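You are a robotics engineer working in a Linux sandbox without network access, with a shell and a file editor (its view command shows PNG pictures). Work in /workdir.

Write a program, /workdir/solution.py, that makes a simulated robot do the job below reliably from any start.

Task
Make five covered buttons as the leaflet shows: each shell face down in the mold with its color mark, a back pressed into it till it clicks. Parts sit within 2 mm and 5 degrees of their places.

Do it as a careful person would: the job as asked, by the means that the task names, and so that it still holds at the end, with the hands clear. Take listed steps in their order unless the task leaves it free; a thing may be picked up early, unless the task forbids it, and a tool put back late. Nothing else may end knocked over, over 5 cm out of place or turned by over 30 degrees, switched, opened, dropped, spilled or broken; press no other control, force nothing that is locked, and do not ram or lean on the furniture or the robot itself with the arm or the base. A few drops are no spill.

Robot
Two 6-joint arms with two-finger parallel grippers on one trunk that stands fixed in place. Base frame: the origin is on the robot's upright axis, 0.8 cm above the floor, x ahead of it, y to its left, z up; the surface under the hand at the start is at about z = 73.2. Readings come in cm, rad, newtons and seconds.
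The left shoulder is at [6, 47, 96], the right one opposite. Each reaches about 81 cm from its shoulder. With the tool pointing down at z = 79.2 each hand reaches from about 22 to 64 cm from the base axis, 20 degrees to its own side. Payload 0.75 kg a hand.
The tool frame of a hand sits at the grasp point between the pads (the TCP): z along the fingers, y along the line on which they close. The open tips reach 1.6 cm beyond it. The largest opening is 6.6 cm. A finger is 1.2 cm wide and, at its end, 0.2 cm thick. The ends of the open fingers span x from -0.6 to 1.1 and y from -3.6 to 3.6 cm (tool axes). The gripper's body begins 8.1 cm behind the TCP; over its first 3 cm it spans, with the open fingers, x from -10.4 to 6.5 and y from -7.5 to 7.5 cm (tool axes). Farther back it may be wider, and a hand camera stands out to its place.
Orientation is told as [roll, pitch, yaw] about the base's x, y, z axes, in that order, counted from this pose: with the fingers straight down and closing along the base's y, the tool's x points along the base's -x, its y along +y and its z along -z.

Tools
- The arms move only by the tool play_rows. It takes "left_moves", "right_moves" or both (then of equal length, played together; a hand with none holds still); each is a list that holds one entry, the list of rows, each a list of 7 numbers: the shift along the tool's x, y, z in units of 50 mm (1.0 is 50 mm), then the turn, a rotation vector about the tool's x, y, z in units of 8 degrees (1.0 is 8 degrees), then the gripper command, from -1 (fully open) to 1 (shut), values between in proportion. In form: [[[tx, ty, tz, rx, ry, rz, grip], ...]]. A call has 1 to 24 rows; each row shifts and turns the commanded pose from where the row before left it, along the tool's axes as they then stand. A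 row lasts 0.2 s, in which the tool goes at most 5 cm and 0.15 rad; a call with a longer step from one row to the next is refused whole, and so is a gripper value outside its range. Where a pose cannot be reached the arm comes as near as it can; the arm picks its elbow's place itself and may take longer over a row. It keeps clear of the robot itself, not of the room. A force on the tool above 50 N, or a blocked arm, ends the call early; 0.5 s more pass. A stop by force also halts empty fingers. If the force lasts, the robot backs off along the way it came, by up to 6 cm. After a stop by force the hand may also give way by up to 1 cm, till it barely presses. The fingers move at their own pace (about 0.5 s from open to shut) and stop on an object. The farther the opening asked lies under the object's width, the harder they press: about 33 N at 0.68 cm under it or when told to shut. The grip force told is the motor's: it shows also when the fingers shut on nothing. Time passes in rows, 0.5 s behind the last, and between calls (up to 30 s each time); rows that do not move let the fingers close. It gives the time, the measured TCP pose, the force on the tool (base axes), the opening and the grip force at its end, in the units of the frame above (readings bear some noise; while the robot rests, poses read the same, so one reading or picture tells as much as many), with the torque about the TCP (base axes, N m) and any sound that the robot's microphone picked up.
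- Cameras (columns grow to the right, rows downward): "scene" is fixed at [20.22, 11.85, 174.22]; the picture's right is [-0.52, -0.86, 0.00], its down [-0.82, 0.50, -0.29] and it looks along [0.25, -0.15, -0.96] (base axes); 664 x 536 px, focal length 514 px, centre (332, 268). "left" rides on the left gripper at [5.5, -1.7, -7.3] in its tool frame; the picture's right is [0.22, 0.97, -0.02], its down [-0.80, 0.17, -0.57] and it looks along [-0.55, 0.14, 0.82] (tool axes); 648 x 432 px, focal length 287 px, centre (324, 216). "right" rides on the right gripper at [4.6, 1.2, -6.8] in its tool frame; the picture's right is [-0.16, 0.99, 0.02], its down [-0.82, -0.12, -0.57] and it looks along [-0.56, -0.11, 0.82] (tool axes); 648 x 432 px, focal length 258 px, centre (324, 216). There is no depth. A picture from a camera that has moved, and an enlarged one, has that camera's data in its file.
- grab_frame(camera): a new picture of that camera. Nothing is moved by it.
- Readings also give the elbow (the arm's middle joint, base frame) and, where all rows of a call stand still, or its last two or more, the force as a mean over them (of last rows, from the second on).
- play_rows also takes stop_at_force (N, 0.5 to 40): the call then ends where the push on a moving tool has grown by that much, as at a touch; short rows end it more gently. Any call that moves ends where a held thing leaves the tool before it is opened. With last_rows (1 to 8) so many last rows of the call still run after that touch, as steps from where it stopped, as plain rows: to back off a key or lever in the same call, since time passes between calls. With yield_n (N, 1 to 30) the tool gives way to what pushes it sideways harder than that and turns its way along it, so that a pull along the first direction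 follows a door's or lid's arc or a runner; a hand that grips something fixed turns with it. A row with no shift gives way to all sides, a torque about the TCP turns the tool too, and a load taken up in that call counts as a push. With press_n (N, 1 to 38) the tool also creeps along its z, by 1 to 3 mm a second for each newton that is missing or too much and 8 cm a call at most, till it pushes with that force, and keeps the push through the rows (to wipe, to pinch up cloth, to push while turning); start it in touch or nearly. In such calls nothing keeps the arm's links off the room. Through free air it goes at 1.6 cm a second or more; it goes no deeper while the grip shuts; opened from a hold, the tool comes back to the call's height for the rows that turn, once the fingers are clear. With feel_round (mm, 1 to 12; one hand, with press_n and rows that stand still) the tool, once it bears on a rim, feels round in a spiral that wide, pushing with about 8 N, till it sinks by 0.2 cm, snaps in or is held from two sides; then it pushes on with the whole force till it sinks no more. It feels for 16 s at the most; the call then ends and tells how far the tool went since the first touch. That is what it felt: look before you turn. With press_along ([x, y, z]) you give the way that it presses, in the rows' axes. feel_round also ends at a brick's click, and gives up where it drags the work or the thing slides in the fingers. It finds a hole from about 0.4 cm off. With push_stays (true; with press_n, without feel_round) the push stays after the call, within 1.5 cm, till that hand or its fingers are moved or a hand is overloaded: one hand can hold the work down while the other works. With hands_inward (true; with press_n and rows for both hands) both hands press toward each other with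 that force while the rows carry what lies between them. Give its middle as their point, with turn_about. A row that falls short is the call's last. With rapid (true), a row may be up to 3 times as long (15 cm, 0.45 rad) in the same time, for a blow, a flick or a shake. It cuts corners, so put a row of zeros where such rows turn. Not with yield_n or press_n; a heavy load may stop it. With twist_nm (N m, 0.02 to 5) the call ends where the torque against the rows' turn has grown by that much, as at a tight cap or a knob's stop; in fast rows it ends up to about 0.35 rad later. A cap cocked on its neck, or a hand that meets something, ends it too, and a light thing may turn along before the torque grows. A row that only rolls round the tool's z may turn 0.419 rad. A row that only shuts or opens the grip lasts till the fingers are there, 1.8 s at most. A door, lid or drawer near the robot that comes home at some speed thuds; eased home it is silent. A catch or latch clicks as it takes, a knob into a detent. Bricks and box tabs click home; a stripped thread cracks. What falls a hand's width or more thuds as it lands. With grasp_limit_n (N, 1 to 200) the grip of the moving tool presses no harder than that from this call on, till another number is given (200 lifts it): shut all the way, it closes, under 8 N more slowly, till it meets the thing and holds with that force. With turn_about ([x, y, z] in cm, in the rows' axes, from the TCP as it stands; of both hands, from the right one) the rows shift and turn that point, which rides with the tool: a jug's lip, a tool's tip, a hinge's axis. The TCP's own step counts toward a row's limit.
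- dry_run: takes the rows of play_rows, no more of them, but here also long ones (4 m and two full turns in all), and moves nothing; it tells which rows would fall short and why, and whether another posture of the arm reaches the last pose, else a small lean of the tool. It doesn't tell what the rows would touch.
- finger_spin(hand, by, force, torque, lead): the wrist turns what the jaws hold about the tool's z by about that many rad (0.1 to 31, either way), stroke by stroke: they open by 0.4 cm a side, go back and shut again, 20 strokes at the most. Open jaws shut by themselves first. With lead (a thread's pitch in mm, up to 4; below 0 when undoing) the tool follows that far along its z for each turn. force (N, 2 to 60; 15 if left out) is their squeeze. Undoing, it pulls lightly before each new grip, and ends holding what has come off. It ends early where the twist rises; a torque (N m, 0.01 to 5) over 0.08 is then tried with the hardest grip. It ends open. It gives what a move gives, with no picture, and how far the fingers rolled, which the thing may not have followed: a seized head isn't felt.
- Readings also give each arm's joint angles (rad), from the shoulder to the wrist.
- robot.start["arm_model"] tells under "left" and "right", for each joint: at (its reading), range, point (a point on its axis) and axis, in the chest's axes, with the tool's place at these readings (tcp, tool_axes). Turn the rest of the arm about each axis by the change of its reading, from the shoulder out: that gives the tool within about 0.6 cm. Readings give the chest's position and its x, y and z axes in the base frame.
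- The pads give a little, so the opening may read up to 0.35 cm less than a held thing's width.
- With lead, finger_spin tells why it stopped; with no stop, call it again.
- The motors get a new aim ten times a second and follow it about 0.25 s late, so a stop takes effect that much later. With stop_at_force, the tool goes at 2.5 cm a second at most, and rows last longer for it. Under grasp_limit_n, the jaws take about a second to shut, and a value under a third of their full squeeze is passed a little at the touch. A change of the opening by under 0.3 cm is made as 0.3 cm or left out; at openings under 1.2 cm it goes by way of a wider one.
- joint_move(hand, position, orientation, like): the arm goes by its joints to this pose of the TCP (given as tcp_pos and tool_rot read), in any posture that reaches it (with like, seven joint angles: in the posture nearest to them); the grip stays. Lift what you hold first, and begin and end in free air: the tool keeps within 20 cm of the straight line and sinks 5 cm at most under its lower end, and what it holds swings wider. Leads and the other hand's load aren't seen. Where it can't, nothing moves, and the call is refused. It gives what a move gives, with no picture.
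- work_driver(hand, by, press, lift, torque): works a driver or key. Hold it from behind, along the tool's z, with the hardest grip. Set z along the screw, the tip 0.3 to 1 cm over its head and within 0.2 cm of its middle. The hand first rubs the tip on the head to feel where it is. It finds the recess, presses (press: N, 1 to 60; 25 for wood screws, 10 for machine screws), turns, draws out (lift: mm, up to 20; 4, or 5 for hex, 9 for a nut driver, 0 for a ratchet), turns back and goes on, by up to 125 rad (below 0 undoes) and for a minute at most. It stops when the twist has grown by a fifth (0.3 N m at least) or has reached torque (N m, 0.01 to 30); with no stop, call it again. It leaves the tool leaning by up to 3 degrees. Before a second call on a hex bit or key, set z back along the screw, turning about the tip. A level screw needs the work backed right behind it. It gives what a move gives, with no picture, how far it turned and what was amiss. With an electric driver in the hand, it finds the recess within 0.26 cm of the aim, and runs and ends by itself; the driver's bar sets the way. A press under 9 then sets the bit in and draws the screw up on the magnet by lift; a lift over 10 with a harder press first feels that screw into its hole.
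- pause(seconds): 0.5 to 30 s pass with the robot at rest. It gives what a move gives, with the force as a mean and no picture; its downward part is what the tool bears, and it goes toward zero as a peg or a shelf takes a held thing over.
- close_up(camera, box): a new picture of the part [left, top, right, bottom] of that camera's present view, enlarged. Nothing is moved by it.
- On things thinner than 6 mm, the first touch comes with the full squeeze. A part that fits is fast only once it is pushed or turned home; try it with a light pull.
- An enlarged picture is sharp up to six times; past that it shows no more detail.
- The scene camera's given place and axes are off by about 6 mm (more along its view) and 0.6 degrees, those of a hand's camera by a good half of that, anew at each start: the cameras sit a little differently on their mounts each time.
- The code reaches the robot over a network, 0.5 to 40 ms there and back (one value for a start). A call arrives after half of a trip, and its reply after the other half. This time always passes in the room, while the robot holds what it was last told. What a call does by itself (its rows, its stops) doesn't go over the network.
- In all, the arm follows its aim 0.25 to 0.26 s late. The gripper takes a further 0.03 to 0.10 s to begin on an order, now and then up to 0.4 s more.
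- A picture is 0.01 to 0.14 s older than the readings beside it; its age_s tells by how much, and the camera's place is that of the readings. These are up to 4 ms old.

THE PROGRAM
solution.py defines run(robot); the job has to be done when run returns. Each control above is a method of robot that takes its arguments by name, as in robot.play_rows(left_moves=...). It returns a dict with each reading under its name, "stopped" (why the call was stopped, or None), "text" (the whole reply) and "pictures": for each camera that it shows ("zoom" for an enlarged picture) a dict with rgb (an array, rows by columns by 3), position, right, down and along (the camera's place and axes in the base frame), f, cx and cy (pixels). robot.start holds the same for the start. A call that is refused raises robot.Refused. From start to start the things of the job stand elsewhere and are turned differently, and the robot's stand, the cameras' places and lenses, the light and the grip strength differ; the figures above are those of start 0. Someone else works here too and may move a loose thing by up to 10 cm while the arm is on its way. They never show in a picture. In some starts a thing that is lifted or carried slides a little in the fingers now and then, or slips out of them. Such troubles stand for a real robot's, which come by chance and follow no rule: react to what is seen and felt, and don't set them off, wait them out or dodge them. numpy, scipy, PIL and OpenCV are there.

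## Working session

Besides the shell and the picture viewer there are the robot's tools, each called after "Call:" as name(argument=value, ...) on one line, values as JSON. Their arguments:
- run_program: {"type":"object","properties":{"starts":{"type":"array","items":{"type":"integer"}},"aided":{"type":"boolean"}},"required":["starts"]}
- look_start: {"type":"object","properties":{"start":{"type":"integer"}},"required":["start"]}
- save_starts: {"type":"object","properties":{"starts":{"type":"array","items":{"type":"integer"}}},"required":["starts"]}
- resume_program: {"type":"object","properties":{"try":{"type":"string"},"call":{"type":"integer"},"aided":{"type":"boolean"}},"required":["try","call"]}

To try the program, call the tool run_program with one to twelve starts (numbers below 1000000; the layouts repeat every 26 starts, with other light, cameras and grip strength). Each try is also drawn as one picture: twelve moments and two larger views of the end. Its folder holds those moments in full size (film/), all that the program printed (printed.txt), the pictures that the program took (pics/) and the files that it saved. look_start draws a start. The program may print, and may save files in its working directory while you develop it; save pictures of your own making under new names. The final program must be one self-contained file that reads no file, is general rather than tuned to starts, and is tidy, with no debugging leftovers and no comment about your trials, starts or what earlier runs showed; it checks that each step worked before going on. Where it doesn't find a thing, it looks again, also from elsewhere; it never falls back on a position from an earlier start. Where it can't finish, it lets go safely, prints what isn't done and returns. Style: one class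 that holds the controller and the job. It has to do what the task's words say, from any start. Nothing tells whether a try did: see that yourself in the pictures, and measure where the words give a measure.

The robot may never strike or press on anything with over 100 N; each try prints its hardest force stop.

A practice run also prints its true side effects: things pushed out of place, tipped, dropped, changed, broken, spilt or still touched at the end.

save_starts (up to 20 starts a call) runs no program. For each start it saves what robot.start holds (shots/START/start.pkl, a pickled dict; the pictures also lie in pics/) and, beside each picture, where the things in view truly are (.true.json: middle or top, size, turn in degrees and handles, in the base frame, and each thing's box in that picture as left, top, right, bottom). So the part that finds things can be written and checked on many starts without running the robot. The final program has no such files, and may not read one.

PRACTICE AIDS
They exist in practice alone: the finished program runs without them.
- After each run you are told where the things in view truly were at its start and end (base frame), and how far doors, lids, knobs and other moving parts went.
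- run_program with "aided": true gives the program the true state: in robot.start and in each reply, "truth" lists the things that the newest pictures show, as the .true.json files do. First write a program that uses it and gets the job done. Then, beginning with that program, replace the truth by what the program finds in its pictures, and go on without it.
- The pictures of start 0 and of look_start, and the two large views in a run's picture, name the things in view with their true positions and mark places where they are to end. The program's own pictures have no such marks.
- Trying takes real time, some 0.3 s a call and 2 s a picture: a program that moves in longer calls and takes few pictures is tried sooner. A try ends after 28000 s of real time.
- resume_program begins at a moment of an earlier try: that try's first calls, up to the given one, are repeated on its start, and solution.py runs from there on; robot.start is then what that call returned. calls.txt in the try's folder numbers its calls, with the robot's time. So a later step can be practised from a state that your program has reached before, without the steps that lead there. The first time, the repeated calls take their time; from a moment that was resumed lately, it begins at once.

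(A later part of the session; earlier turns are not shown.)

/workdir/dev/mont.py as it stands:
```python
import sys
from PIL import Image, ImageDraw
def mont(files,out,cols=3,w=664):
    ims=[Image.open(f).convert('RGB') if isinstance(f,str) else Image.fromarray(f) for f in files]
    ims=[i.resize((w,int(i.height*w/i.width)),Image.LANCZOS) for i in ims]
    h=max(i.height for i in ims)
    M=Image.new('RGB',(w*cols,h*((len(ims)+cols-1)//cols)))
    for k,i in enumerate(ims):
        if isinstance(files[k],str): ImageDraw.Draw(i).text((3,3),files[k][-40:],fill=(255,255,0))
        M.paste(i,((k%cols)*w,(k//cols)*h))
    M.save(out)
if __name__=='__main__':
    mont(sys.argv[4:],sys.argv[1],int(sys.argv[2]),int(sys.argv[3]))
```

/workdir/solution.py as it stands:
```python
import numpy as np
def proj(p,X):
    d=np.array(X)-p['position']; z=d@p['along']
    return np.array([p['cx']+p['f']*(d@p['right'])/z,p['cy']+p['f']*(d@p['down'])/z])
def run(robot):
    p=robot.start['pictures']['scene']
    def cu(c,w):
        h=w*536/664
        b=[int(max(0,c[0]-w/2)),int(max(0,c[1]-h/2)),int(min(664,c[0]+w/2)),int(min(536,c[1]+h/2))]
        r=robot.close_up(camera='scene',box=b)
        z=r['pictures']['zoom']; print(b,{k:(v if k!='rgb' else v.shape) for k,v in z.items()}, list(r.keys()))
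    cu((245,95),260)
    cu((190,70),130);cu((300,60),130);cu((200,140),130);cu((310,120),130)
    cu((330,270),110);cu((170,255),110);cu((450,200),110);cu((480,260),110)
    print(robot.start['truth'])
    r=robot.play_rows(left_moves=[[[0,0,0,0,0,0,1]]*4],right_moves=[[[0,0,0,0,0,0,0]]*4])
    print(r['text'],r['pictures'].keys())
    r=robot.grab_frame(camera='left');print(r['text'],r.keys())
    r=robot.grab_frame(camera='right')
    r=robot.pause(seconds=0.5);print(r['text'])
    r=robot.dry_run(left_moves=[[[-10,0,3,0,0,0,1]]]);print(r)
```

View /workdir/v/a.png

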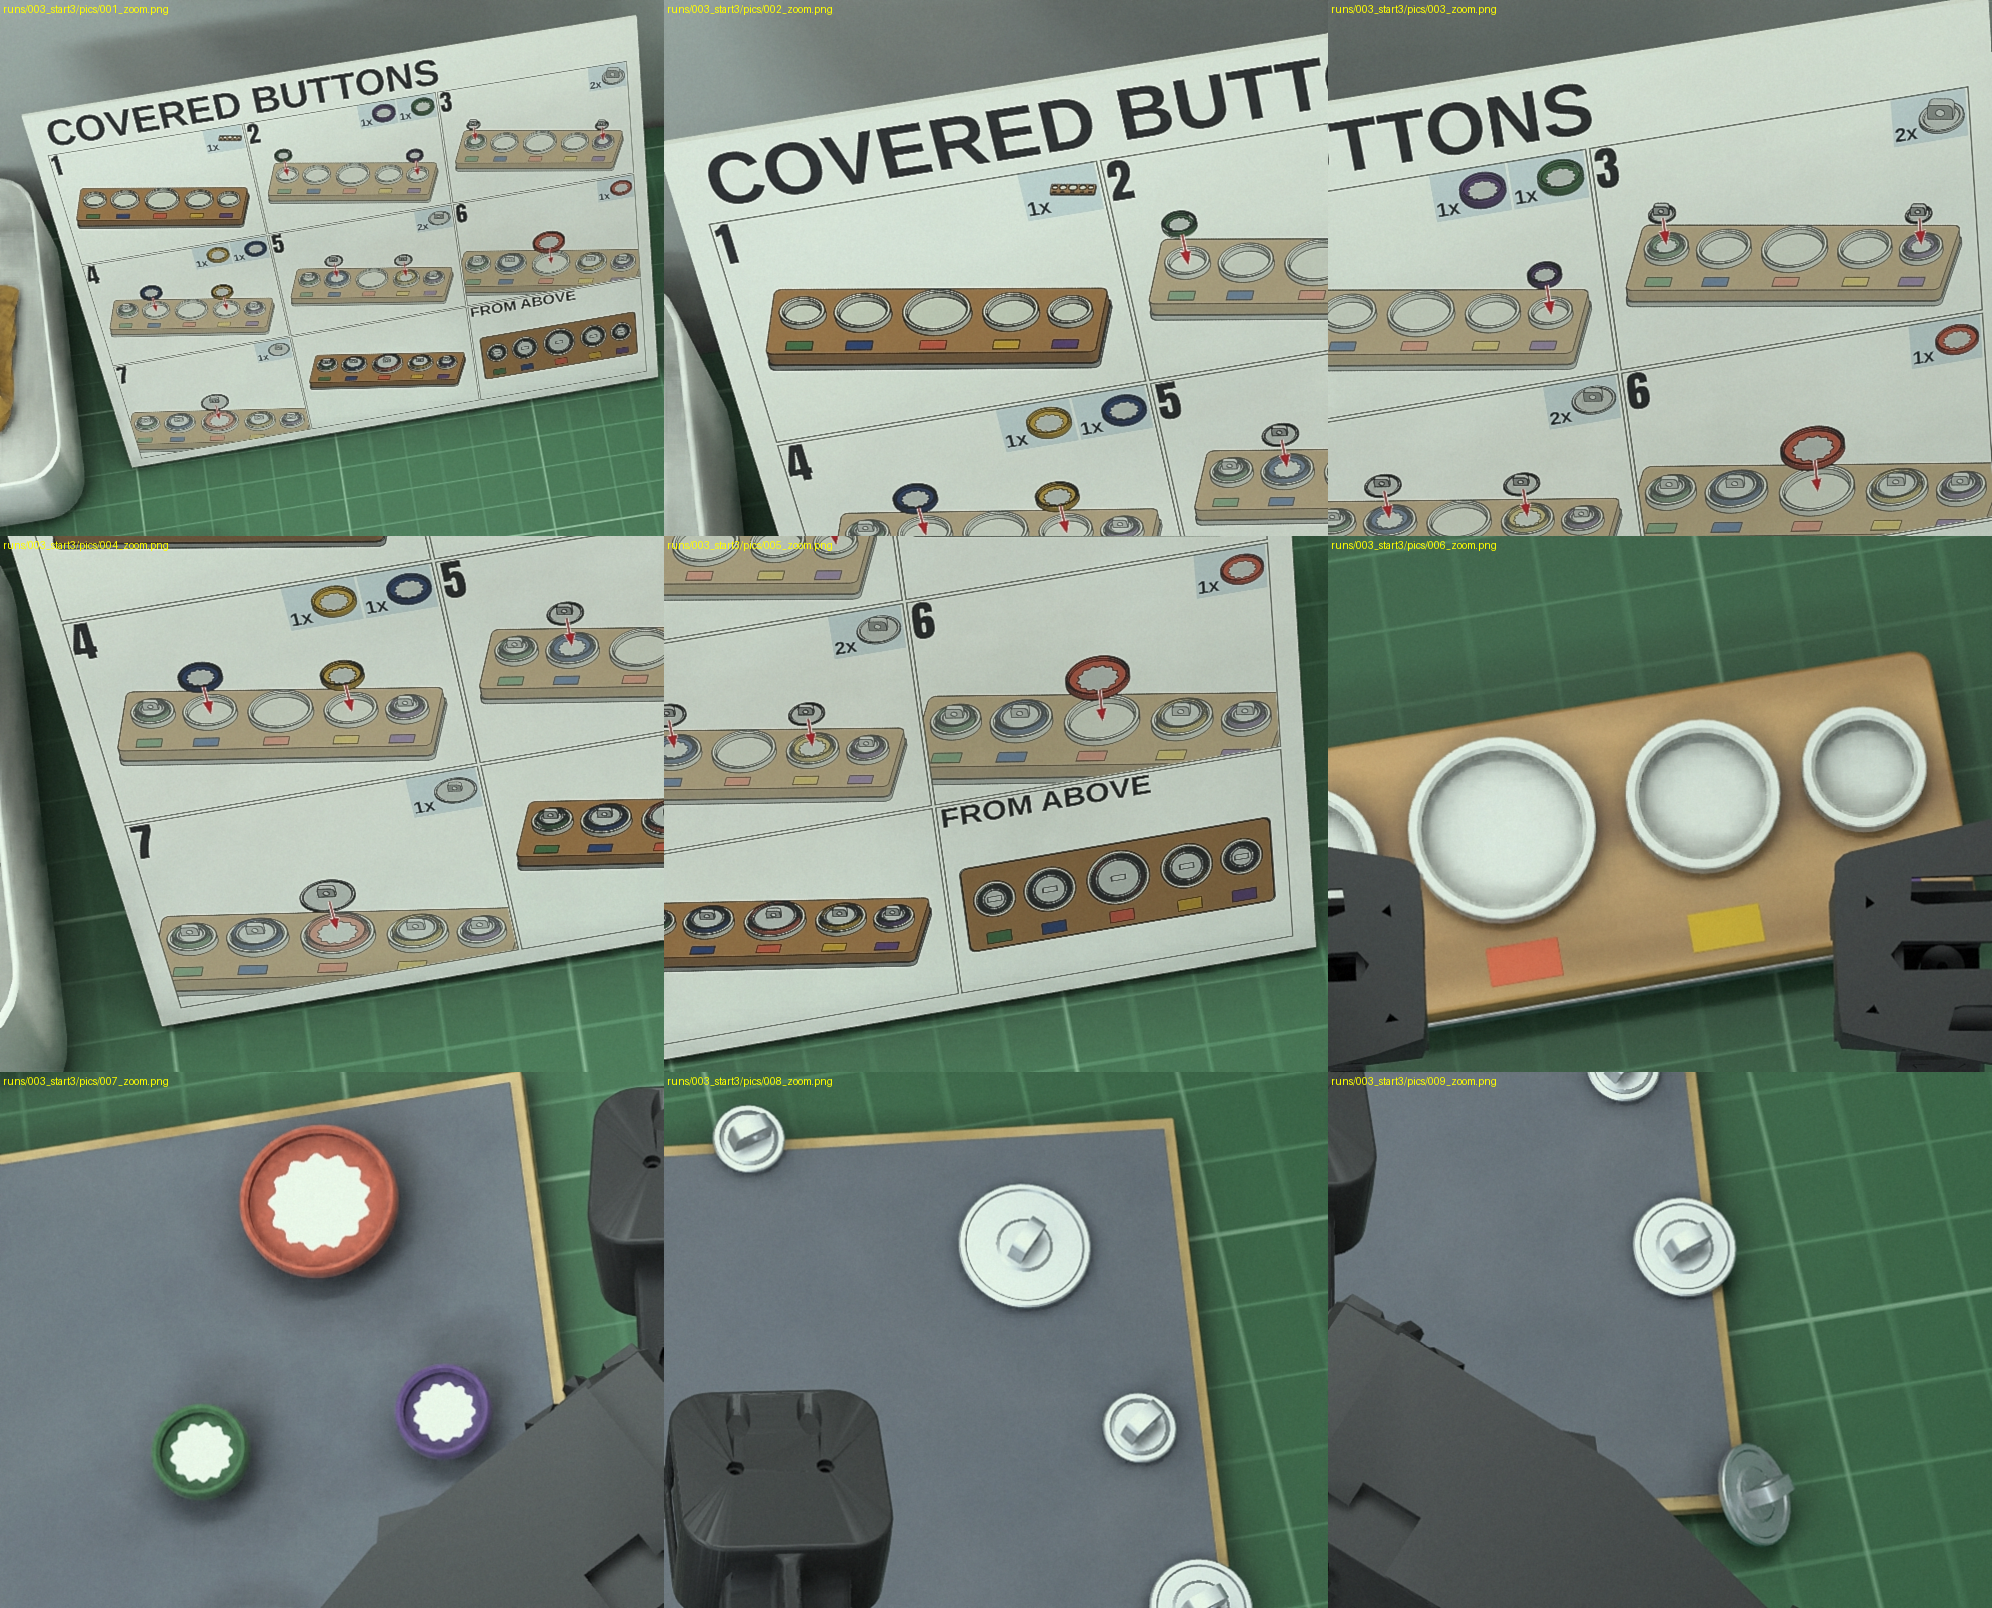

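View /workdir/v/b.png

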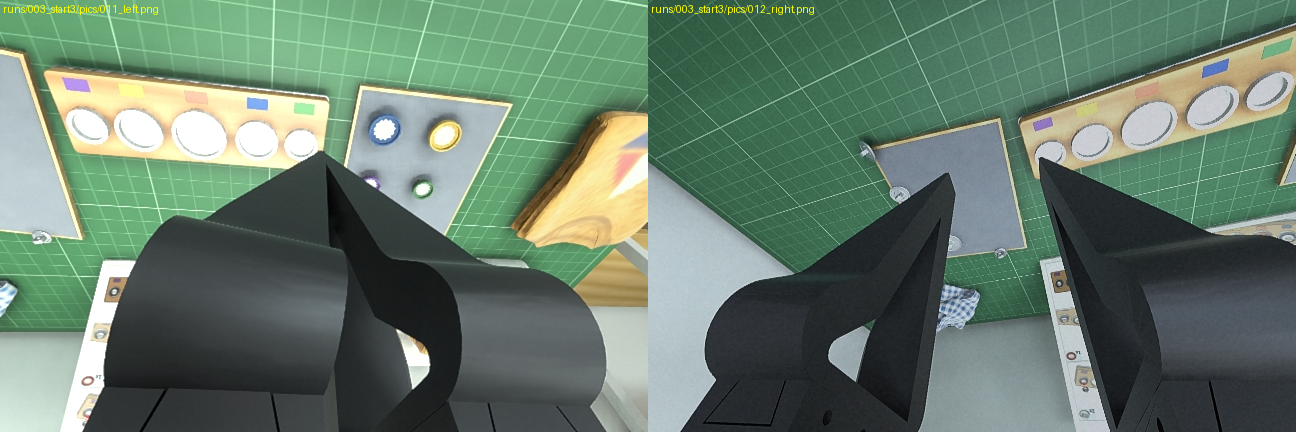

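```bash
cd /workdir; cat > dev/base0.py <<'E'
import numpy as np, pickle, time, os
from scipy.spatial.transform import Rotation as Rot
np.set_printoptions(precision=2,suppress=True,linewidth=170)
R0=np.diag([-1.,1,-1])
def rpy(v): return Rot.from_euler('xyz',v).as_matrix()@R0
def rv(R): return Rot.from_matrix(R).as_rotvec()
def ex(v): return Rot.from_rotvec(v).as_matrix()
def ori(yaw,pitch=0,roll=0):
    return ex([0,0,np.radians(yaw)])@ex([0,-np.radians(pitch),0])@ex([np.radians(roll),0,0])@R0
def proj(p,X):
    d=np.array(X)-p['position']; z=d@p['along']
    return np.stack([p['cx']+p['f']*(d@p['right'])/z,p['cy']+p['f']*(d@p['down'])/z],-1)
class B:
    def __init__(s,robot):
        s.r=robot; s.last=robot.start; s.log=[]
        s.cmd={h:s.pose(h) for h in('left','right')}; s.g={'left':-1,'right':-1}; s.n=0
    def pose(s,h): return np.array(s.last[h+'_tcp_pos']),rpy(s.last[h+'_tool_rot'])
    def call(s,name,**k):
        r=getattr(s.r,name)(**k); s.n+=1
        if 'left_tcp_pos' in r: s.last=r
        s.log.append(dict(n=s.n,name=name,k=k,cmd=dict(s.cmd),r={a:b for a,b in r.items() if a!='pictures'},last={a:b for a,b in s.last.items() if a not in('pictures','truth')}))
        return r
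    def rows(s,h,p,R,step,n=None):
        p0,Ra=s.cmd[h]; R=Ra if R is None else R; p=p0 if p is None else np.array(p,float)
        w=rv(Ra.T@R); n=n or int(max(1,np.ceil(np.linalg.norm(p-p0)/step),np.ceil(np.linalg.norm(w)/.14)))
        rows=[[*((Ra@ex(w*i/n)).T@(p-p0)/n/5),*(w/n/np.radians(8)),s.g[h]] for i in range(n)]
        s.cmd[h]=(p,R); return [[float(x) for x in r] for r in rows]
    def go(s,h,p=None,R=None,w=None,step=3,hold=0,show=True,**k):
        if w is not None: s.g[h]=1-2*w/6.6
        rows=s.rows(h,p,R,step)+[[0,0,0,0,0,0,s.g[h]]]*hold
        for i in range(0,len(rows),24): r=s.call('play_rows',**{h+'_moves':[rows[i:i+24]]},**k)
        if show: s.show(h)
        return r
    def show(s,h):
        p,R=s.pose(h); r=s.last
        print(s.n,h[0],'t',r['t'],'cmd',s.cmd[h][0],'err',p-s.cmd[h][0],np.degrees(rv(R@s.cmd[h][1].T)),'F',r[h+'_contact_force'],'w',r[h+'_gripper_width'],r[h+'_gripper_force'],r['stopped'] or '',*[f'{a}: {b}' for a,b in r.items() if a not in s.r.start and 'allow' not in a and 'mean' not in a])
    def pic(s,c): return s.call('grab_frame',camera=c)['pictures'][c]
    def zoom(s,c,ctr,w):
        W,H=(664,536) if c=='scene' else (648,432); h=w*H/W
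        x=np.clip(ctr[0]-w/2,0,W-w); y=np.clip(ctr[1]-h/2,0,H-h)
        return s.call('close_up',camera=c,box=[int(x),int(y),int(x)+int(w),int(y)+int(round(h))])['pictures']['zoom']
    def save(s): pickle.dump(s.log,open('log.pkl','wb'))
E
cat dev/base0.py > solution.py; cat >> solution.py <<'E'
def run(robot):
    b=B(robot); t0=time.time(); print(os.getcwd())
    b.go('right',[35,-35,100],ori(0))
    b.go('left',[42,12,88],ori(0)); b.go('left'); b.go('left'); b.pic('left')
    b.go('left',[42,12,82]); b.go('left'); b.pic('left')
    for d in ([.1,0,0],[-.1,0,0],[0,0,.1],[0,0,-.1],[0,.1,0]):
        for i in range(7): b.go('left',b.cmd['left'][0]+d)
        b.pic('left')
    print(time.time()-t0)
    for p,R in [([42,12,84],ori(-45)),([44,8,84],ori(-45,20)),([44,8,84],ori(-90)),([44,8,84],ori(45)),([44,10,84],ori(90)),([44,8,86],ori(125,-25)),([44,28,84],ori(0)),([44,28,92],ori(-30)),([34,8,80],ori(-30)),([34,8,95],ori(0))]:
        b.go('left',p,R); b.pic('left')
    print(time.time()-t0)
    b.go('left',[34,6,90],ori(0),w=3)
    b.go('right',[34,-6,86],ori(90,50),w=6.6)
    p=b.pic('right'); b.zoom('right',proj(p,b.pose('left')[0]),160)
    b.go('left',None,ori(90),w=1)
    p=b.pic('right'); b.zoom('right',proj(p,b.pose('left')[0]),160)
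    p=b.pic('scene'); b.zoom('scene',proj(p,b.pose('right')[0]+[0,-5,5]),260)
    b.save()
E
```

```text
(no output)
```

Call:
run_program(starts=[3], aided=true)

```text
start 3: the program ran to its end; ended at 61 s after 77 calls; force stops 0; side effects: none; picture: runs/004_start3/film.png
truly, at the start (base frame, cm): mold block middle [44.3, 3.9, 74.6], turned -82.0 degrees; button shell middle [46.4, 32.6, 75.3], turned -82.0 degrees; button shell middle [39.7, 24.2, 75.3], turned -82.0 degrees; button shell middle [54.3, 29.1, 75.3], turned -82.0 degrees; button shell middle [38.7, 31.6, 75.3], turned -82.0 degrees; button shell middle [47.4, 25.2, 75.3], turned -82.0 degrees; small button back middle [66.2, -17.0, 74.7], turned -67.0 degrees; medium button back middle [49.9, -30.1, 74.7], turned 116.0 degrees; large button back middle [62.2, -25.6, 74.7], turned -38.0 degrees; medium button back middle [41.9, -31.8, 74.5], turned 123.0 degrees; small button back middle [55.9, -28.7, 74.7], turned 131.0 degrees; backs board middle [53.9, -21.8, 73.6], turned -89.0 degrees; shell board middle [46.3, 30.9, 73.9], turned -82.0 degrees
truly, at the end (base frame, cm): mold block middle [39.8, 4.9, 74.6], turned -83.0 degrees; button shell middle [46.4, 32.6, 75.3], turned -82.0 degrees; button shell middle [39.7, 24.2, 75.3], turned -82.0 degrees; button shell middle [54.3, 29.1, 75.3], turned -82.0 degrees; button shell middle [38.7, 31.6, 75.3], turned -82.0 degrees; button shell middle [47.4, 25.2, 75.3], turned -82.0 degrees; small button back middle [66.2, -17.0, 74.7], turned -67.0 degrees; medium button back middle [49.9, -30.1, 74.7], turned 116.0 degrees; large button back middle [62.2, -25.6, 74.7], turned -38.0 degrees; medium button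 back middle [41.9, -31.8, 74.5], turned 123.0 degrees; small button back middle [55.9, -28.7, 74.7], turned 131.0 degrees; backs board middle [53.9, -21.8, 73.6], turned -89.0 degrees; shell board middle [46.3, 30.9, 73.9], turned -82.0 degrees; button leaflet middle [77.0, 11.2, 85.9], turned -82.0 degrees
] [0.51 0.69 0.11] F [7.5, -7.7, -2.3] w 6.59 0.0 
37 l t 25.9 cmd [42.  12.  82.2] err [-0.07  0.11 -0.66] [0.4  0.57 0.11] F [8.6, -7.6, -1.3] w 6.59 0.1 
38 l t 26.7 cmd [42.  12.  82.1] err [-0.04  0.09 -0.57] [0.29 0.52 0.11] F [7.5, -7.3, -1.6] w 6.59 0.1 
39 l t 27.4 cmd [42. 12. 82.] err [-0.04  0.06 -0.48] [0.29 0.52 0.11] F [5.6, -5.5, -0.9] w 6.59 0.1 
41 l t 28.1 cmd [42.  12.1 82. ] err [-0.05 -0.03 -0.5 ] [0.29 0.52 0.11] F [6.3, -7.4, -0.5] w 6.59 0.1 
42 l t 28.9 cmd [42.  12.2 82. ] err [-0.12 -0.05 -0.64] [0.4  0.57 0.11] F [7.2, -7.1, -1.5] w 6.59 0.0 
43 l t 29.6 cmd [42.  12.3 82. ] err [-0.2   0.02 -0.81] [0.46 0.8  0.05] F [7.1, -7.7, -3.8] w 6.59 0.1 
44 l t 30.3 cmd [42.  12.4 82. ] err [-0.2   0.01 -0.87] [0.57 0.8  0.05] F [9.1, -8.0, -4.1] w 6.59 0.1 
45 l t 31.0 cmd [42.  12.5 82. ] err [-0.34  0.03 -0.98] [0.69 0.92 0.11] F [10.2, -10.0, -4.0] w 6.59 0.0 
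46 l t 31.8 cmd [42.  12.6 82. ] err [-0.25  0.01 -1.03] [0.69 0.92 0.11] F [9.9, -9.9, -3.8] w 6.59 0.0 
47 l t 32.5 cmd [42.  12.7 82. ] err [-0.25 -0.01 -1.06] [0.69 0.92 0.11] F [10.1, -9.9, -3.9] w 6.59 0.1 
20.90969181060791
49 l t 34.2 cmd [42. 12. 84.] err [-0.21  0.29 -1.25] [0.97 1.14 0.6 ] F [0.6, -0.1, -6.0] w 6.59 0.1 
51 l t 35.4 cmd [44.  8. 84.] err [-0.09  0.23 -0.95] [0.74 1.29 0.18] F [10.2, -9.4, -3.9] w 6.59 0.1 
53 l t 37.3 cmd [44.  8. 84.] err [0.05 0.02 0.19] [-0.4  -0.12  0.39] F [-9.4, 9.7, 0.1] w 6.59 0.1 
55 l t 41.3 cmd [44.  8. 84.] err [ 0.07 -0.01  0.15] [-0.08  0.08 -0.19] F [-6.4, 6.8, 0.5] w 6.59 0.1 
57 l t 43.0 cmd [44. 10. 84.] err [-0.13 -0.07 -1.09] [ 0.92  0.91 -0.5 ] F [11.5, -11.1, -2.7] w 6.59 0.0 
59 l t 44.8 cmd [44.  8. 86.] err [-0.06  0.14 -1.  ] [ 0.79  1.   -0.15] F [9.3, -8.4, -3.2] w 6.59 0.1 
61 l t 48.5 cmd [44. 28. 84.] err [-0.07 -0.31 -0.76] [-0.17  1.09  0.29] F [9.2, -4.8, -4.9] w 6.59 0.0 
63 l t 49.8 cmd [44. 28. 92.] err [-0.22  0.02 -1.08] [0.09 1.53 0.33] F [1.1, -0.3, -5.0] w 6.59 0.1 
65 l t 52.2 cmd [34.  8. 80.] err [-0.04  0.13  0.32] [ 0.    0.46 -0.19] F [-4.8, 7.0, 2.5] w 6.59 0.0 
67 l t 53.7 cmd [34.  8. 95.] err [ 0.15  0.23 -1.39] [ 0.97  0.8  -0.12] F [0.7, -2.8, -4.3] w 6.59 0.0 
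35.8191659450531
69 l t 54.7 cmd [34.  6. 90.] err [0.09 0.31 0.16] [ 0.11  0.11 -0.23] F [-5.3, 6.5, 0.9] w 3.0 0.2 
70 r t 57.8 cmd [34. -6. 86.] err [ 0.03 -0.07  0.17] [-0.09 -0.52 -0.2 ] F [-4.8, -4.0, 3.3] w 6.59 0.0 
73 l t 60.8 cmd [34.  6. 90.] err [0.1  0.2  0.15] [ 0.   0.  -0.1] F [-5.1, 9.2, -0.5] w 1.0 0.0
```

```bash
cd /workdir; d=$(ls -d runs/* | tail -1); echo $d; ls $d; cat $d/printed.txt
```

```text
runs/004_start3
calls.txt
film
film.png
log.pkl
pics
printed.txt
solution.py
/workdir/runs/004_start3
1 r t 2.2 cmd [ 35. -35. 100.] err [ 0.13  0.07 -0.3 ] [-0.11  0.69  0.  ] F [8.3, 3.4, 1.1] w 6.59 0.1 
2 l t 4.0 cmd [42. 12. 88.] err [-0.08  0.22  0.01] [0.29 0.52 0.29] F [-7.1, 7.1, 1.0] w 6.59 0.1 
3 l t 4.7 cmd [42. 12. 88.] err [-0.03  0.17 -0.01] [0.17 0.4  0.29] F [-7.6, 7.0, 0.5] w 6.59 0.1 
4 l t 5.4 cmd [42. 12. 88.] err [-0.03  0.17 -0.01] [0.17 0.4  0.29] F [-7.4, 7.6, -0.3] w 6.59 0.1 
6 l t 6.4 cmd [42. 12. 82.] err [ 0.2 -0.2  0.6] [-0.29 -0.12  0.23] F [1.5, -0.3, 4.3] w 6.59 0.0 
7 l t 7.1 cmd [42. 12. 82.] err [ 0.19 -0.19  0.47] [-0.29 -0.12  0.23] F [-0.6, 0.1, 3.4] w 6.59 0.0 
9 l t 7.8 cmd [42.1 12.  82. ] err [ 0.09 -0.18  0.46] [-0.29 -0.12  0.23] F [-2.4, 2.0, 3.1] w 6.59 0.1 
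10 l t 8.6 cmd [42.2 12.  82. ] err [-0.03 -0.18  0.44] [-0.17 -0.    0.23] F [-5.4, 5.4, 1.6] w 6.59 0.0 
11 l t 9.3 cmd [42.3 12.  82. ] err [-0.14 -0.18  0.42] [-0.17 -0.    0.23] F [-5.1, 4.4, 2.7] w 6.59 0.0 
12 l t 10.0 cmd [42.4 12.  82. ] err [-0.12 -0.14  0.25] [-0.11  0.11  0.17] F [-8.5, 8.3, 1.9] w 6.59 0.1 
13 l t 10.7 cmd [42.5 12.  82. ] err [-0.17 -0.19  0.26] [-0.11  0.11  0.17] F [-9.2, 6.9, 0.6] w 6.59 0.1 
14 l t 11.4 cmd [42.6 12.  82. ] err [-0.16 -0.09  0.29] [-0.11  0.11  0.17] F [-8.6, 8.0, 0.1] w 6.59 0.1 
15 l t 12.2 cmd [42.7 12.  82. ] err [-0.1  -0.04  0.16] [-0.11  0.11  0.17] F [-8.5, 8.0, 0.8] w 6.59 0.0 
17 l t 12.9 cmd [42.6 12.  82. ] err [ 0.01 -0.04  0.16] [-0.11  0.11  0.17] F [-8.1, 7.5, 1.1] w 6.59 0.1 
18 l t 13.6 cmd [42.5 12.  82. ] err [ 0.11 -0.04  0.16] [-0.11  0.11  0.17] F [-0.1, 0.3, 1.6] w 6.59 0.0 
19 l t 14.4 cmd [42.4 12.  82. ] err [ 0.17 -0.08  0.16] [-0.11  0.11  0.11] F [-0.1, 0.5, 1.9] w 6.59 0.1 
20 l t 15.1 cmd [42.3 12.  82. ] err [0.18 0.   0.03] [0.11 0.29 0.11] F [4.2, -4.4, 1.2] w 6.59 0.1 
21 l t 15.8 cmd [42.2 12.  82. ] err [ 0.14  0.05 -0.22] [0.11 0.29 0.11] F [6.0, -4.7, 0.3] w 6.59 0.0 
22 l t 16.5 cmd [42.1 12.  82. ] err [ 0.11  0.09 -0.31] [0.17 0.4  0.11] F [7.5, -6.4, 0.1] w 6.59 0.0 
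23 l t 17.2 cmd [42. 12. 82.] err [ 0.16  0.05 -0.34] [0.17 0.4  0.11] F [5.7, -6.0, -0.9] w 6.59 0.1 
25 l t 18.0 cmd [42.  12.  82.1] err [ 0.08  0.04 -0.52] [0.17 0.52 0.11] F [6.6, -6.8, -2.5] w 6.59 0.1 
26 l t 18.7 cmd [42.  12.  82.2] err [ 0.04  0.   -0.62] [0.17 0.52 0.11] F [7.0, -6.6, -2.8] w 6.59 0.1 
27 l t 19.4 cmd [42.  12.  82.3] err [ 0.03  0.   -0.72] [0.29 0.52 0.11] F [5.9, -6.2, -4.3] w 6.59 0.1 
28 l t 20.2 cmd [42.  12.  82.4] err [ 0.02  0.   -0.78] [0.29 0.52 0.11] F [5.6, -6.0, -4.0] w 6.59 0.1 
29 l t 20.9 cmd [42.  12.  82.5] err [-0.02  0.04 -0.92] [0.4  0.63 0.11] F [8.7, -9.1, -4.7] w 6.59 0.0 
30 l t 21.6 cmd [42.  12.  82.6] err [-0.08  0.13 -1.04] [0.51 0.8  0.11] F [6.1, -4.9, -5.3] w 6.59 0.1 
31 l t 22.3 cmd [42.  12.  82.7] err [-0.08  0.14 -1.14] [0.63 0.8  0.11] F [6.8, -6.0, -5.0] w 6.59 0.1 
33 l t 23.1 cmd [42.  12.  82.6] err [-0.08  0.14 -1.04] [0.63 0.8  0.11] F [5.7, -6.0, -5.8] w 6.59 0.0 
34 l t 23.8 cmd [42.  12.  82.5] err [-0.1   0.15 -0.91] [0.63 0.8  0.11] F [9.6, -9.0, -4.0] w 6.59 0.1 
35 l t 24.5 cmd [42.  12.  82.4] err [-0.1   0.15 -0.81] [0.63 0.8  0.11] F [8.0, -7.5, -2.7] w 6.59 0.2 
36 l t 25.2 cmd [42.  12.  82.3] err [-0.07  0.12 -0.71] [0.51 0.69 0.11] F [7.5, -7.7, -2.3] w 6.59 0.0 
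37 l t 25.9 cmd [42.  12.  82.2] err [-0.07  0.11 -0.66] [0.4  0.57 0.11] F [8.6, -7.6, -1.3] w 6.59 0.1 
38 l t 26.7 cmd [42.  12.  82.1] err [-0.04  0.09 -0.57] [0.29 0.52 0.11] F [7.5, -7.3, -1.6] w 6.59 0.1 
39 l t 27.4 cmd [42. 12. 82.] err [-0.04  0.06 -0.48] [0.29 0.52 0.11] F [5.6, -5.5, -0.9] w 6.59 0.1 
41 l t 28.1 cmd [42.  12.1 82. ] err [-0.05 -0.03 -0.5 ] [0.29 0.52 0.11] F [6.3, -7.4, -0.5] w 6.59 0.1 
42 l t 28.9 cmd [42.  12.2 82. ] err [-0.12 -0.05 -0.64] [0.4  0.57 0.11] F [7.2, -7.1, -1.5] w 6.59 0.0 
43 l t 29.6 cmd [42.  12.3 82. ] err [-0.2   0.02 -0.81] [0.46 0.8  0.05] F [7.1, -7.7, -3.8] w 6.59 0.1 
44 l t 30.3 cmd [42.  12.4 82. ] err [-0.2   0.01 -0.87] [0.57 0.8  0.05] F [9.1, -8.0, -4.1] w 6.59 0.1 
45 l t 31.0 cmd [42.  12.5 82. ] err [-0.34  0.03 -0.98] [0.69 0.92 0.11] F [10.2, -10.0, -4.0] w 6.59 0.0 
46 l t 31.8 cmd [42.  12.6 82. ] err [-0.25  0.01 -1.03] [0.69 0.92 0.11] F [9.9, -9.9, -3.8] w 6.59 0.0 
47 l t 32.5 cmd [42.  12.7 82. ] err [-0.25 -0.01 -1.06] [0.69 0.92 0.11] F [10.1, -9.9, -3.9] w 6.59 0.1 
20.90969181060791
49 l t 34.2 cmd [42. 12. 84.] err [-0.21  0.29 -1.25] [0.97 1.14 0.6 ] F [0.6, -0.1, -6.0] w 6.59 0.1 
51 l t 35.4 cmd [44.  8. 84.] err [-0.09  0.23 -0.95] [0.74 1.29 0.18] F [10.2, -9.4, -3.9] w 6.59 0.1 
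53 l t 37.3 cmd [44.  8. 84.] err [0.05 0.02 0.19] [-0.4  -0.12  0.39] F [-9.4, 9.7, 0.1] w 6.59 0.1 
55 l t 41.3 cmd [44.  8. 84.] err [ 0.07 -0.01  0.15] [-0.08  0.08 -0.19] F [-6.4, 6.8, 0.5] w 6.59 0.1 
57 l t 43.0 cmd [44. 10. 84.] err [-0.13 -0.07 -1.09] [ 0.92  0.91 -0.5 ] F [11.5, -11.1, -2.7] w 6.59 0.0 
59 l t 44.8 cmd [44.  8. 86.] err [-0.06  0.14 -1.  ] [ 0.79  1.   -0.15] F [9.3, -8.4, -3.2] w 6.59 0.1 
61 l t 48.5 cmd [44. 28. 84.] err [-0.07 -0.31 -0.76] [-0.17  1.09  0.29] F [9.2, -4.8, -4.9] w 6.59 0.0 
63 l t 49.8 cmd [44. 28. 92.] err [-0.22  0.02 -1.08] [0.09 1.53 0.33] F [1.1, -0.3, -5.0] w 6.59 0.1 
65 l t 52.2 cmd [34.  8. 80.] err [-0.04  0.13  0.32] [ 0.    0.46 -0.19] F [-4.8, 7.0, 2.5] w 6.59 0.0 
67 l t 53.7 cmd [34.  8. 95.] err [ 0.15  0.23 -1.39] [ 0.97  0.8  -0.12] F [0.7, -2.8, -4.3] w 6.59 0.0 
35.8191659450531
69 l t 54.7 cmd [34.  6. 90.] err [0.09 0.31 0.16] [ 0.11  0.11 -0.23] F [-5.3, 6.5, 0.9] w 3.0 0.2 
70 r t 57.8 cmd [34. -6. 86.] err [ 0.03 -0.07  0.17] [-0.09 -0.52 -0.2 ] F [-4.8, -4.0, 3.3] w 6.59 0.0 
73 l t 60.8 cmd [34.  6. 90.] err [0.1  0.2  0.15] [ 0.   0.  -0.1] F [-5.1, 9.2, -0.5] w 1.0 0.0 
```

```bash
cd /workdir; d=runs/004_start3/pics; python3 dev/mont.py v/a.png 3 600 $d/{005,008,050,052,054,056,060}_left.png $d/07*.png
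```

```text
Traceback (most recent call last):
  File "/workdir/dev/mont.py", line 13, in <module>
    mont(sys.argv[4:],sys.argv[1],int(sys.argv[2]),int(sys.argv[3]))
    ~~~~^^^^^^^^^^^^^^^^^^^^^^^^^^^^^^^^^^^^^^^^^^^^^^^^^^^^^^^^^^^^
  File "/workdir/dev/mont.py", line 4, in mont
    ims=[Image.open(f).convert('RGB') if isinstance(f,str) else Image.fromarray(f) for f in files]
         ~~~~~~~~~~^^^
FileNotFoundError: [Errno 2] No such file or directory: 'runs/004_start3/pics/005_left.png'
```

View /workdir/v/a.png

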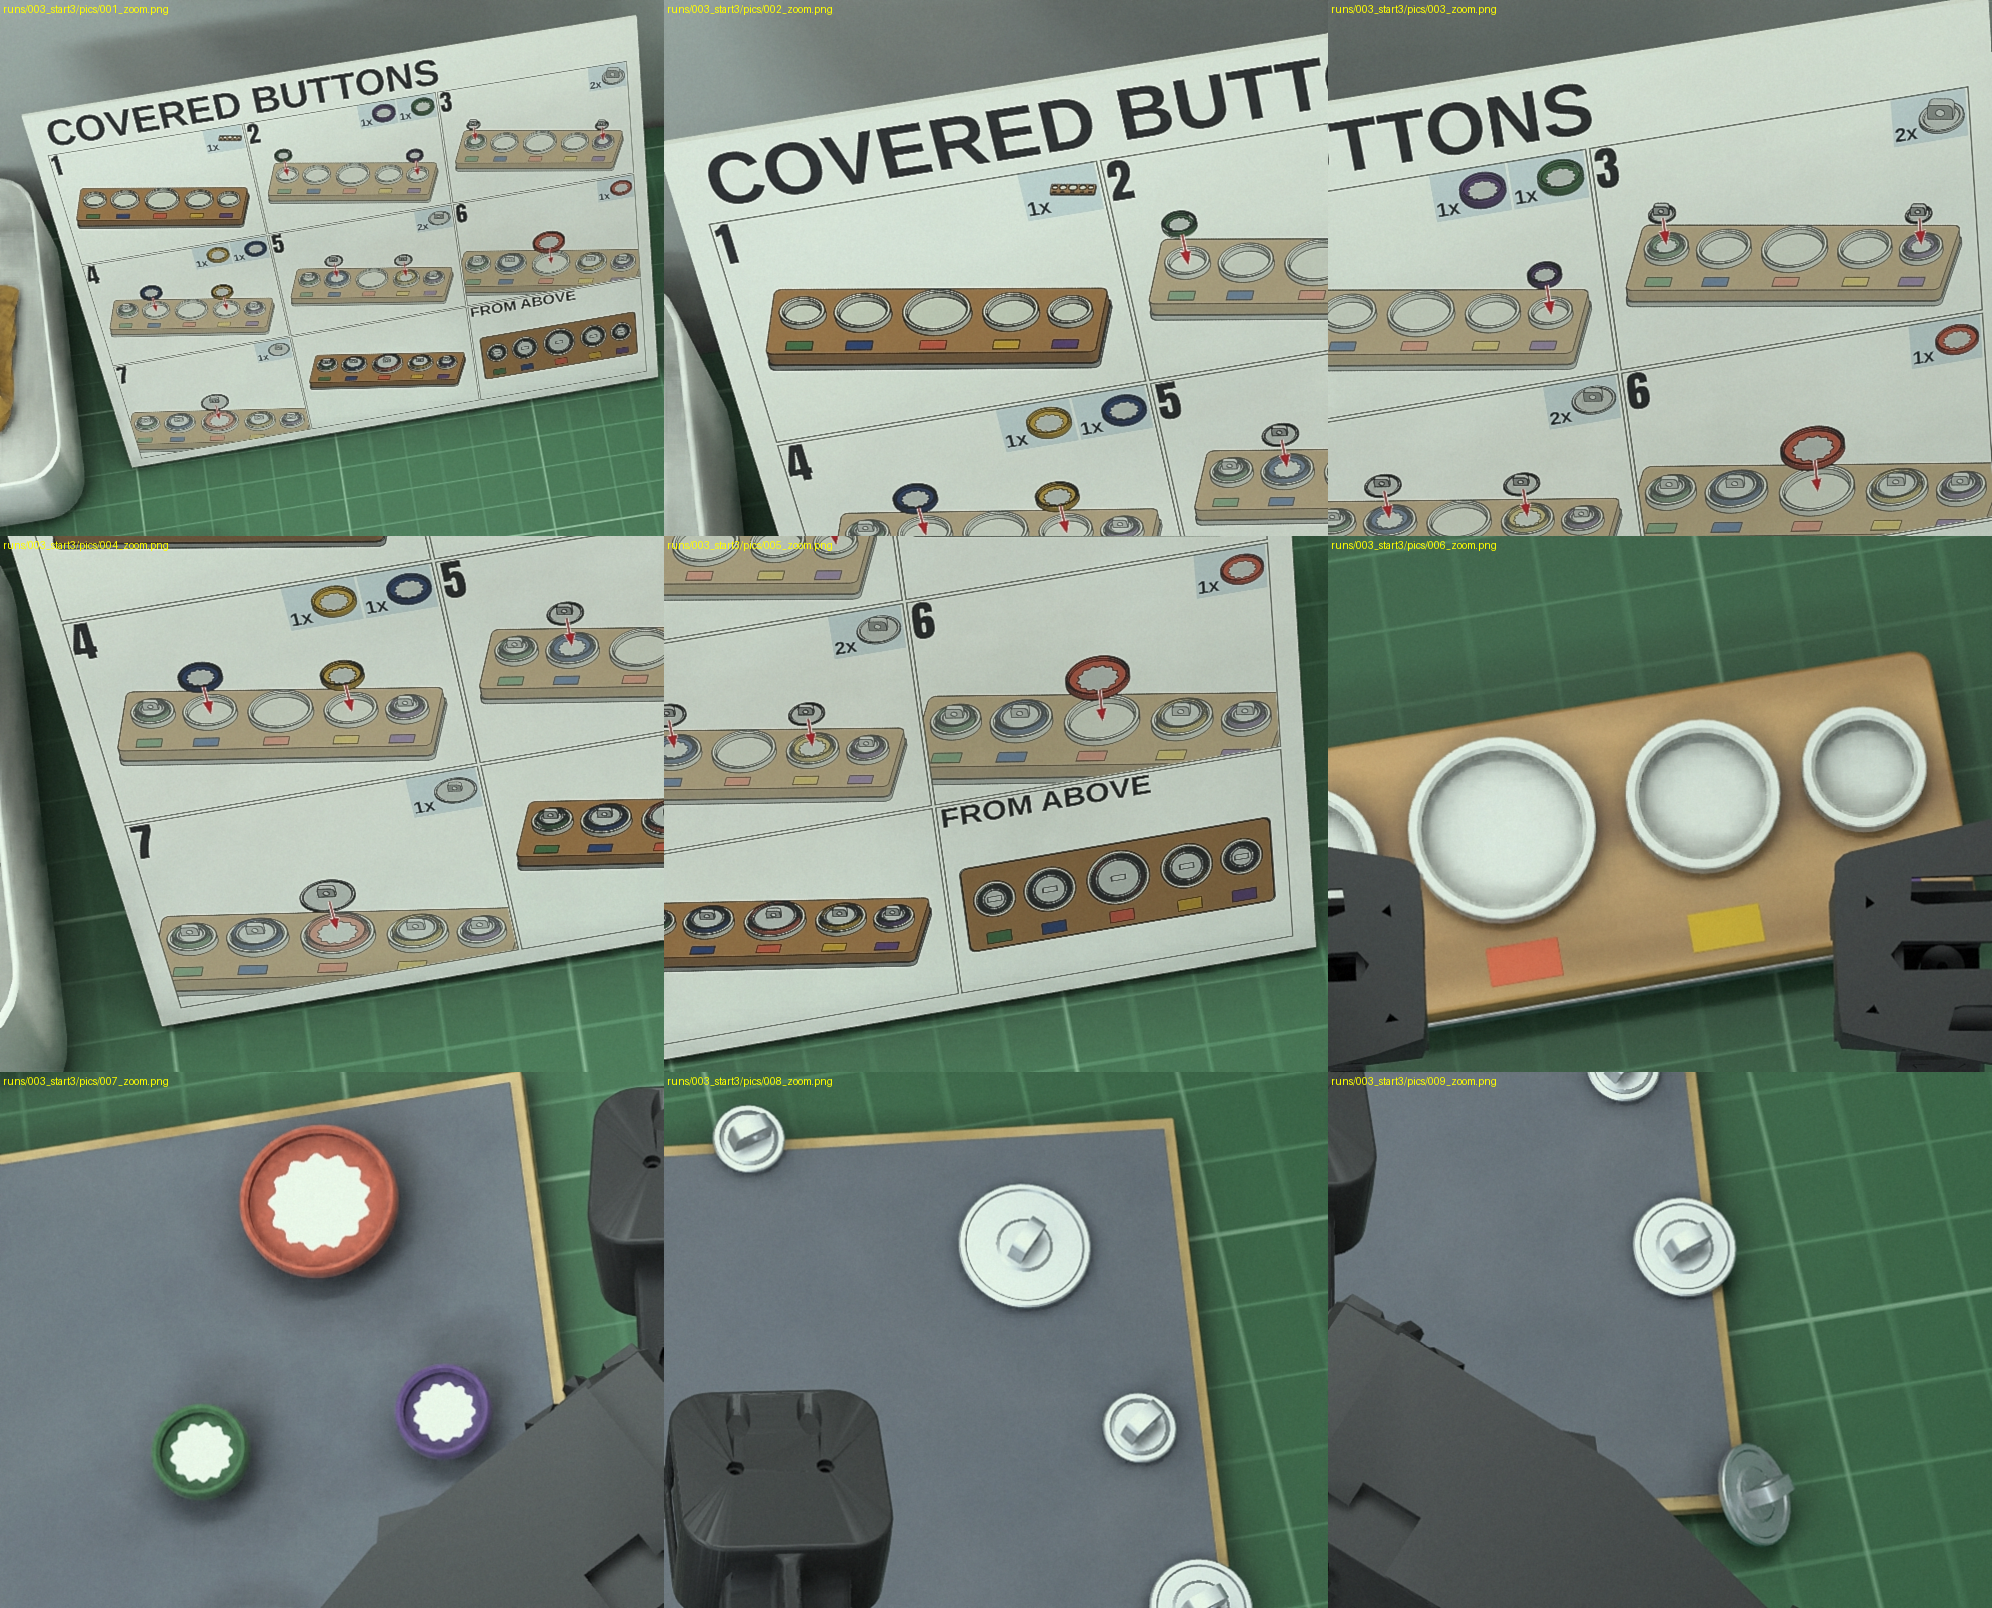

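```bash
cd /workdir; rm v/a.png; d=runs/004_start3/pics; ls $d | grep png | tr '\n' ' '; python3 dev/mont.py v/a.png 3 560 $(ls $d/*.png | sed -n '4p;5p;11p;12p;13p;16p') $(ls $d/*.png | tail -6)
```

```text
000_left.png 000_right.png 000_scene.png 006_left.png 009_left.png 018_left.png 027_left.png 036_left.png 045_left.png 054_left.png 056_left.png 058_left.png 061_left.png 063_left.png 066_left.png 068_left.png 071_left.png 073_left.png 075_left.png 078_left.png 081_right.png 082_zoom.png 085_right.png 086_zoom.png 087_scene.png 088_zoom.png 
```

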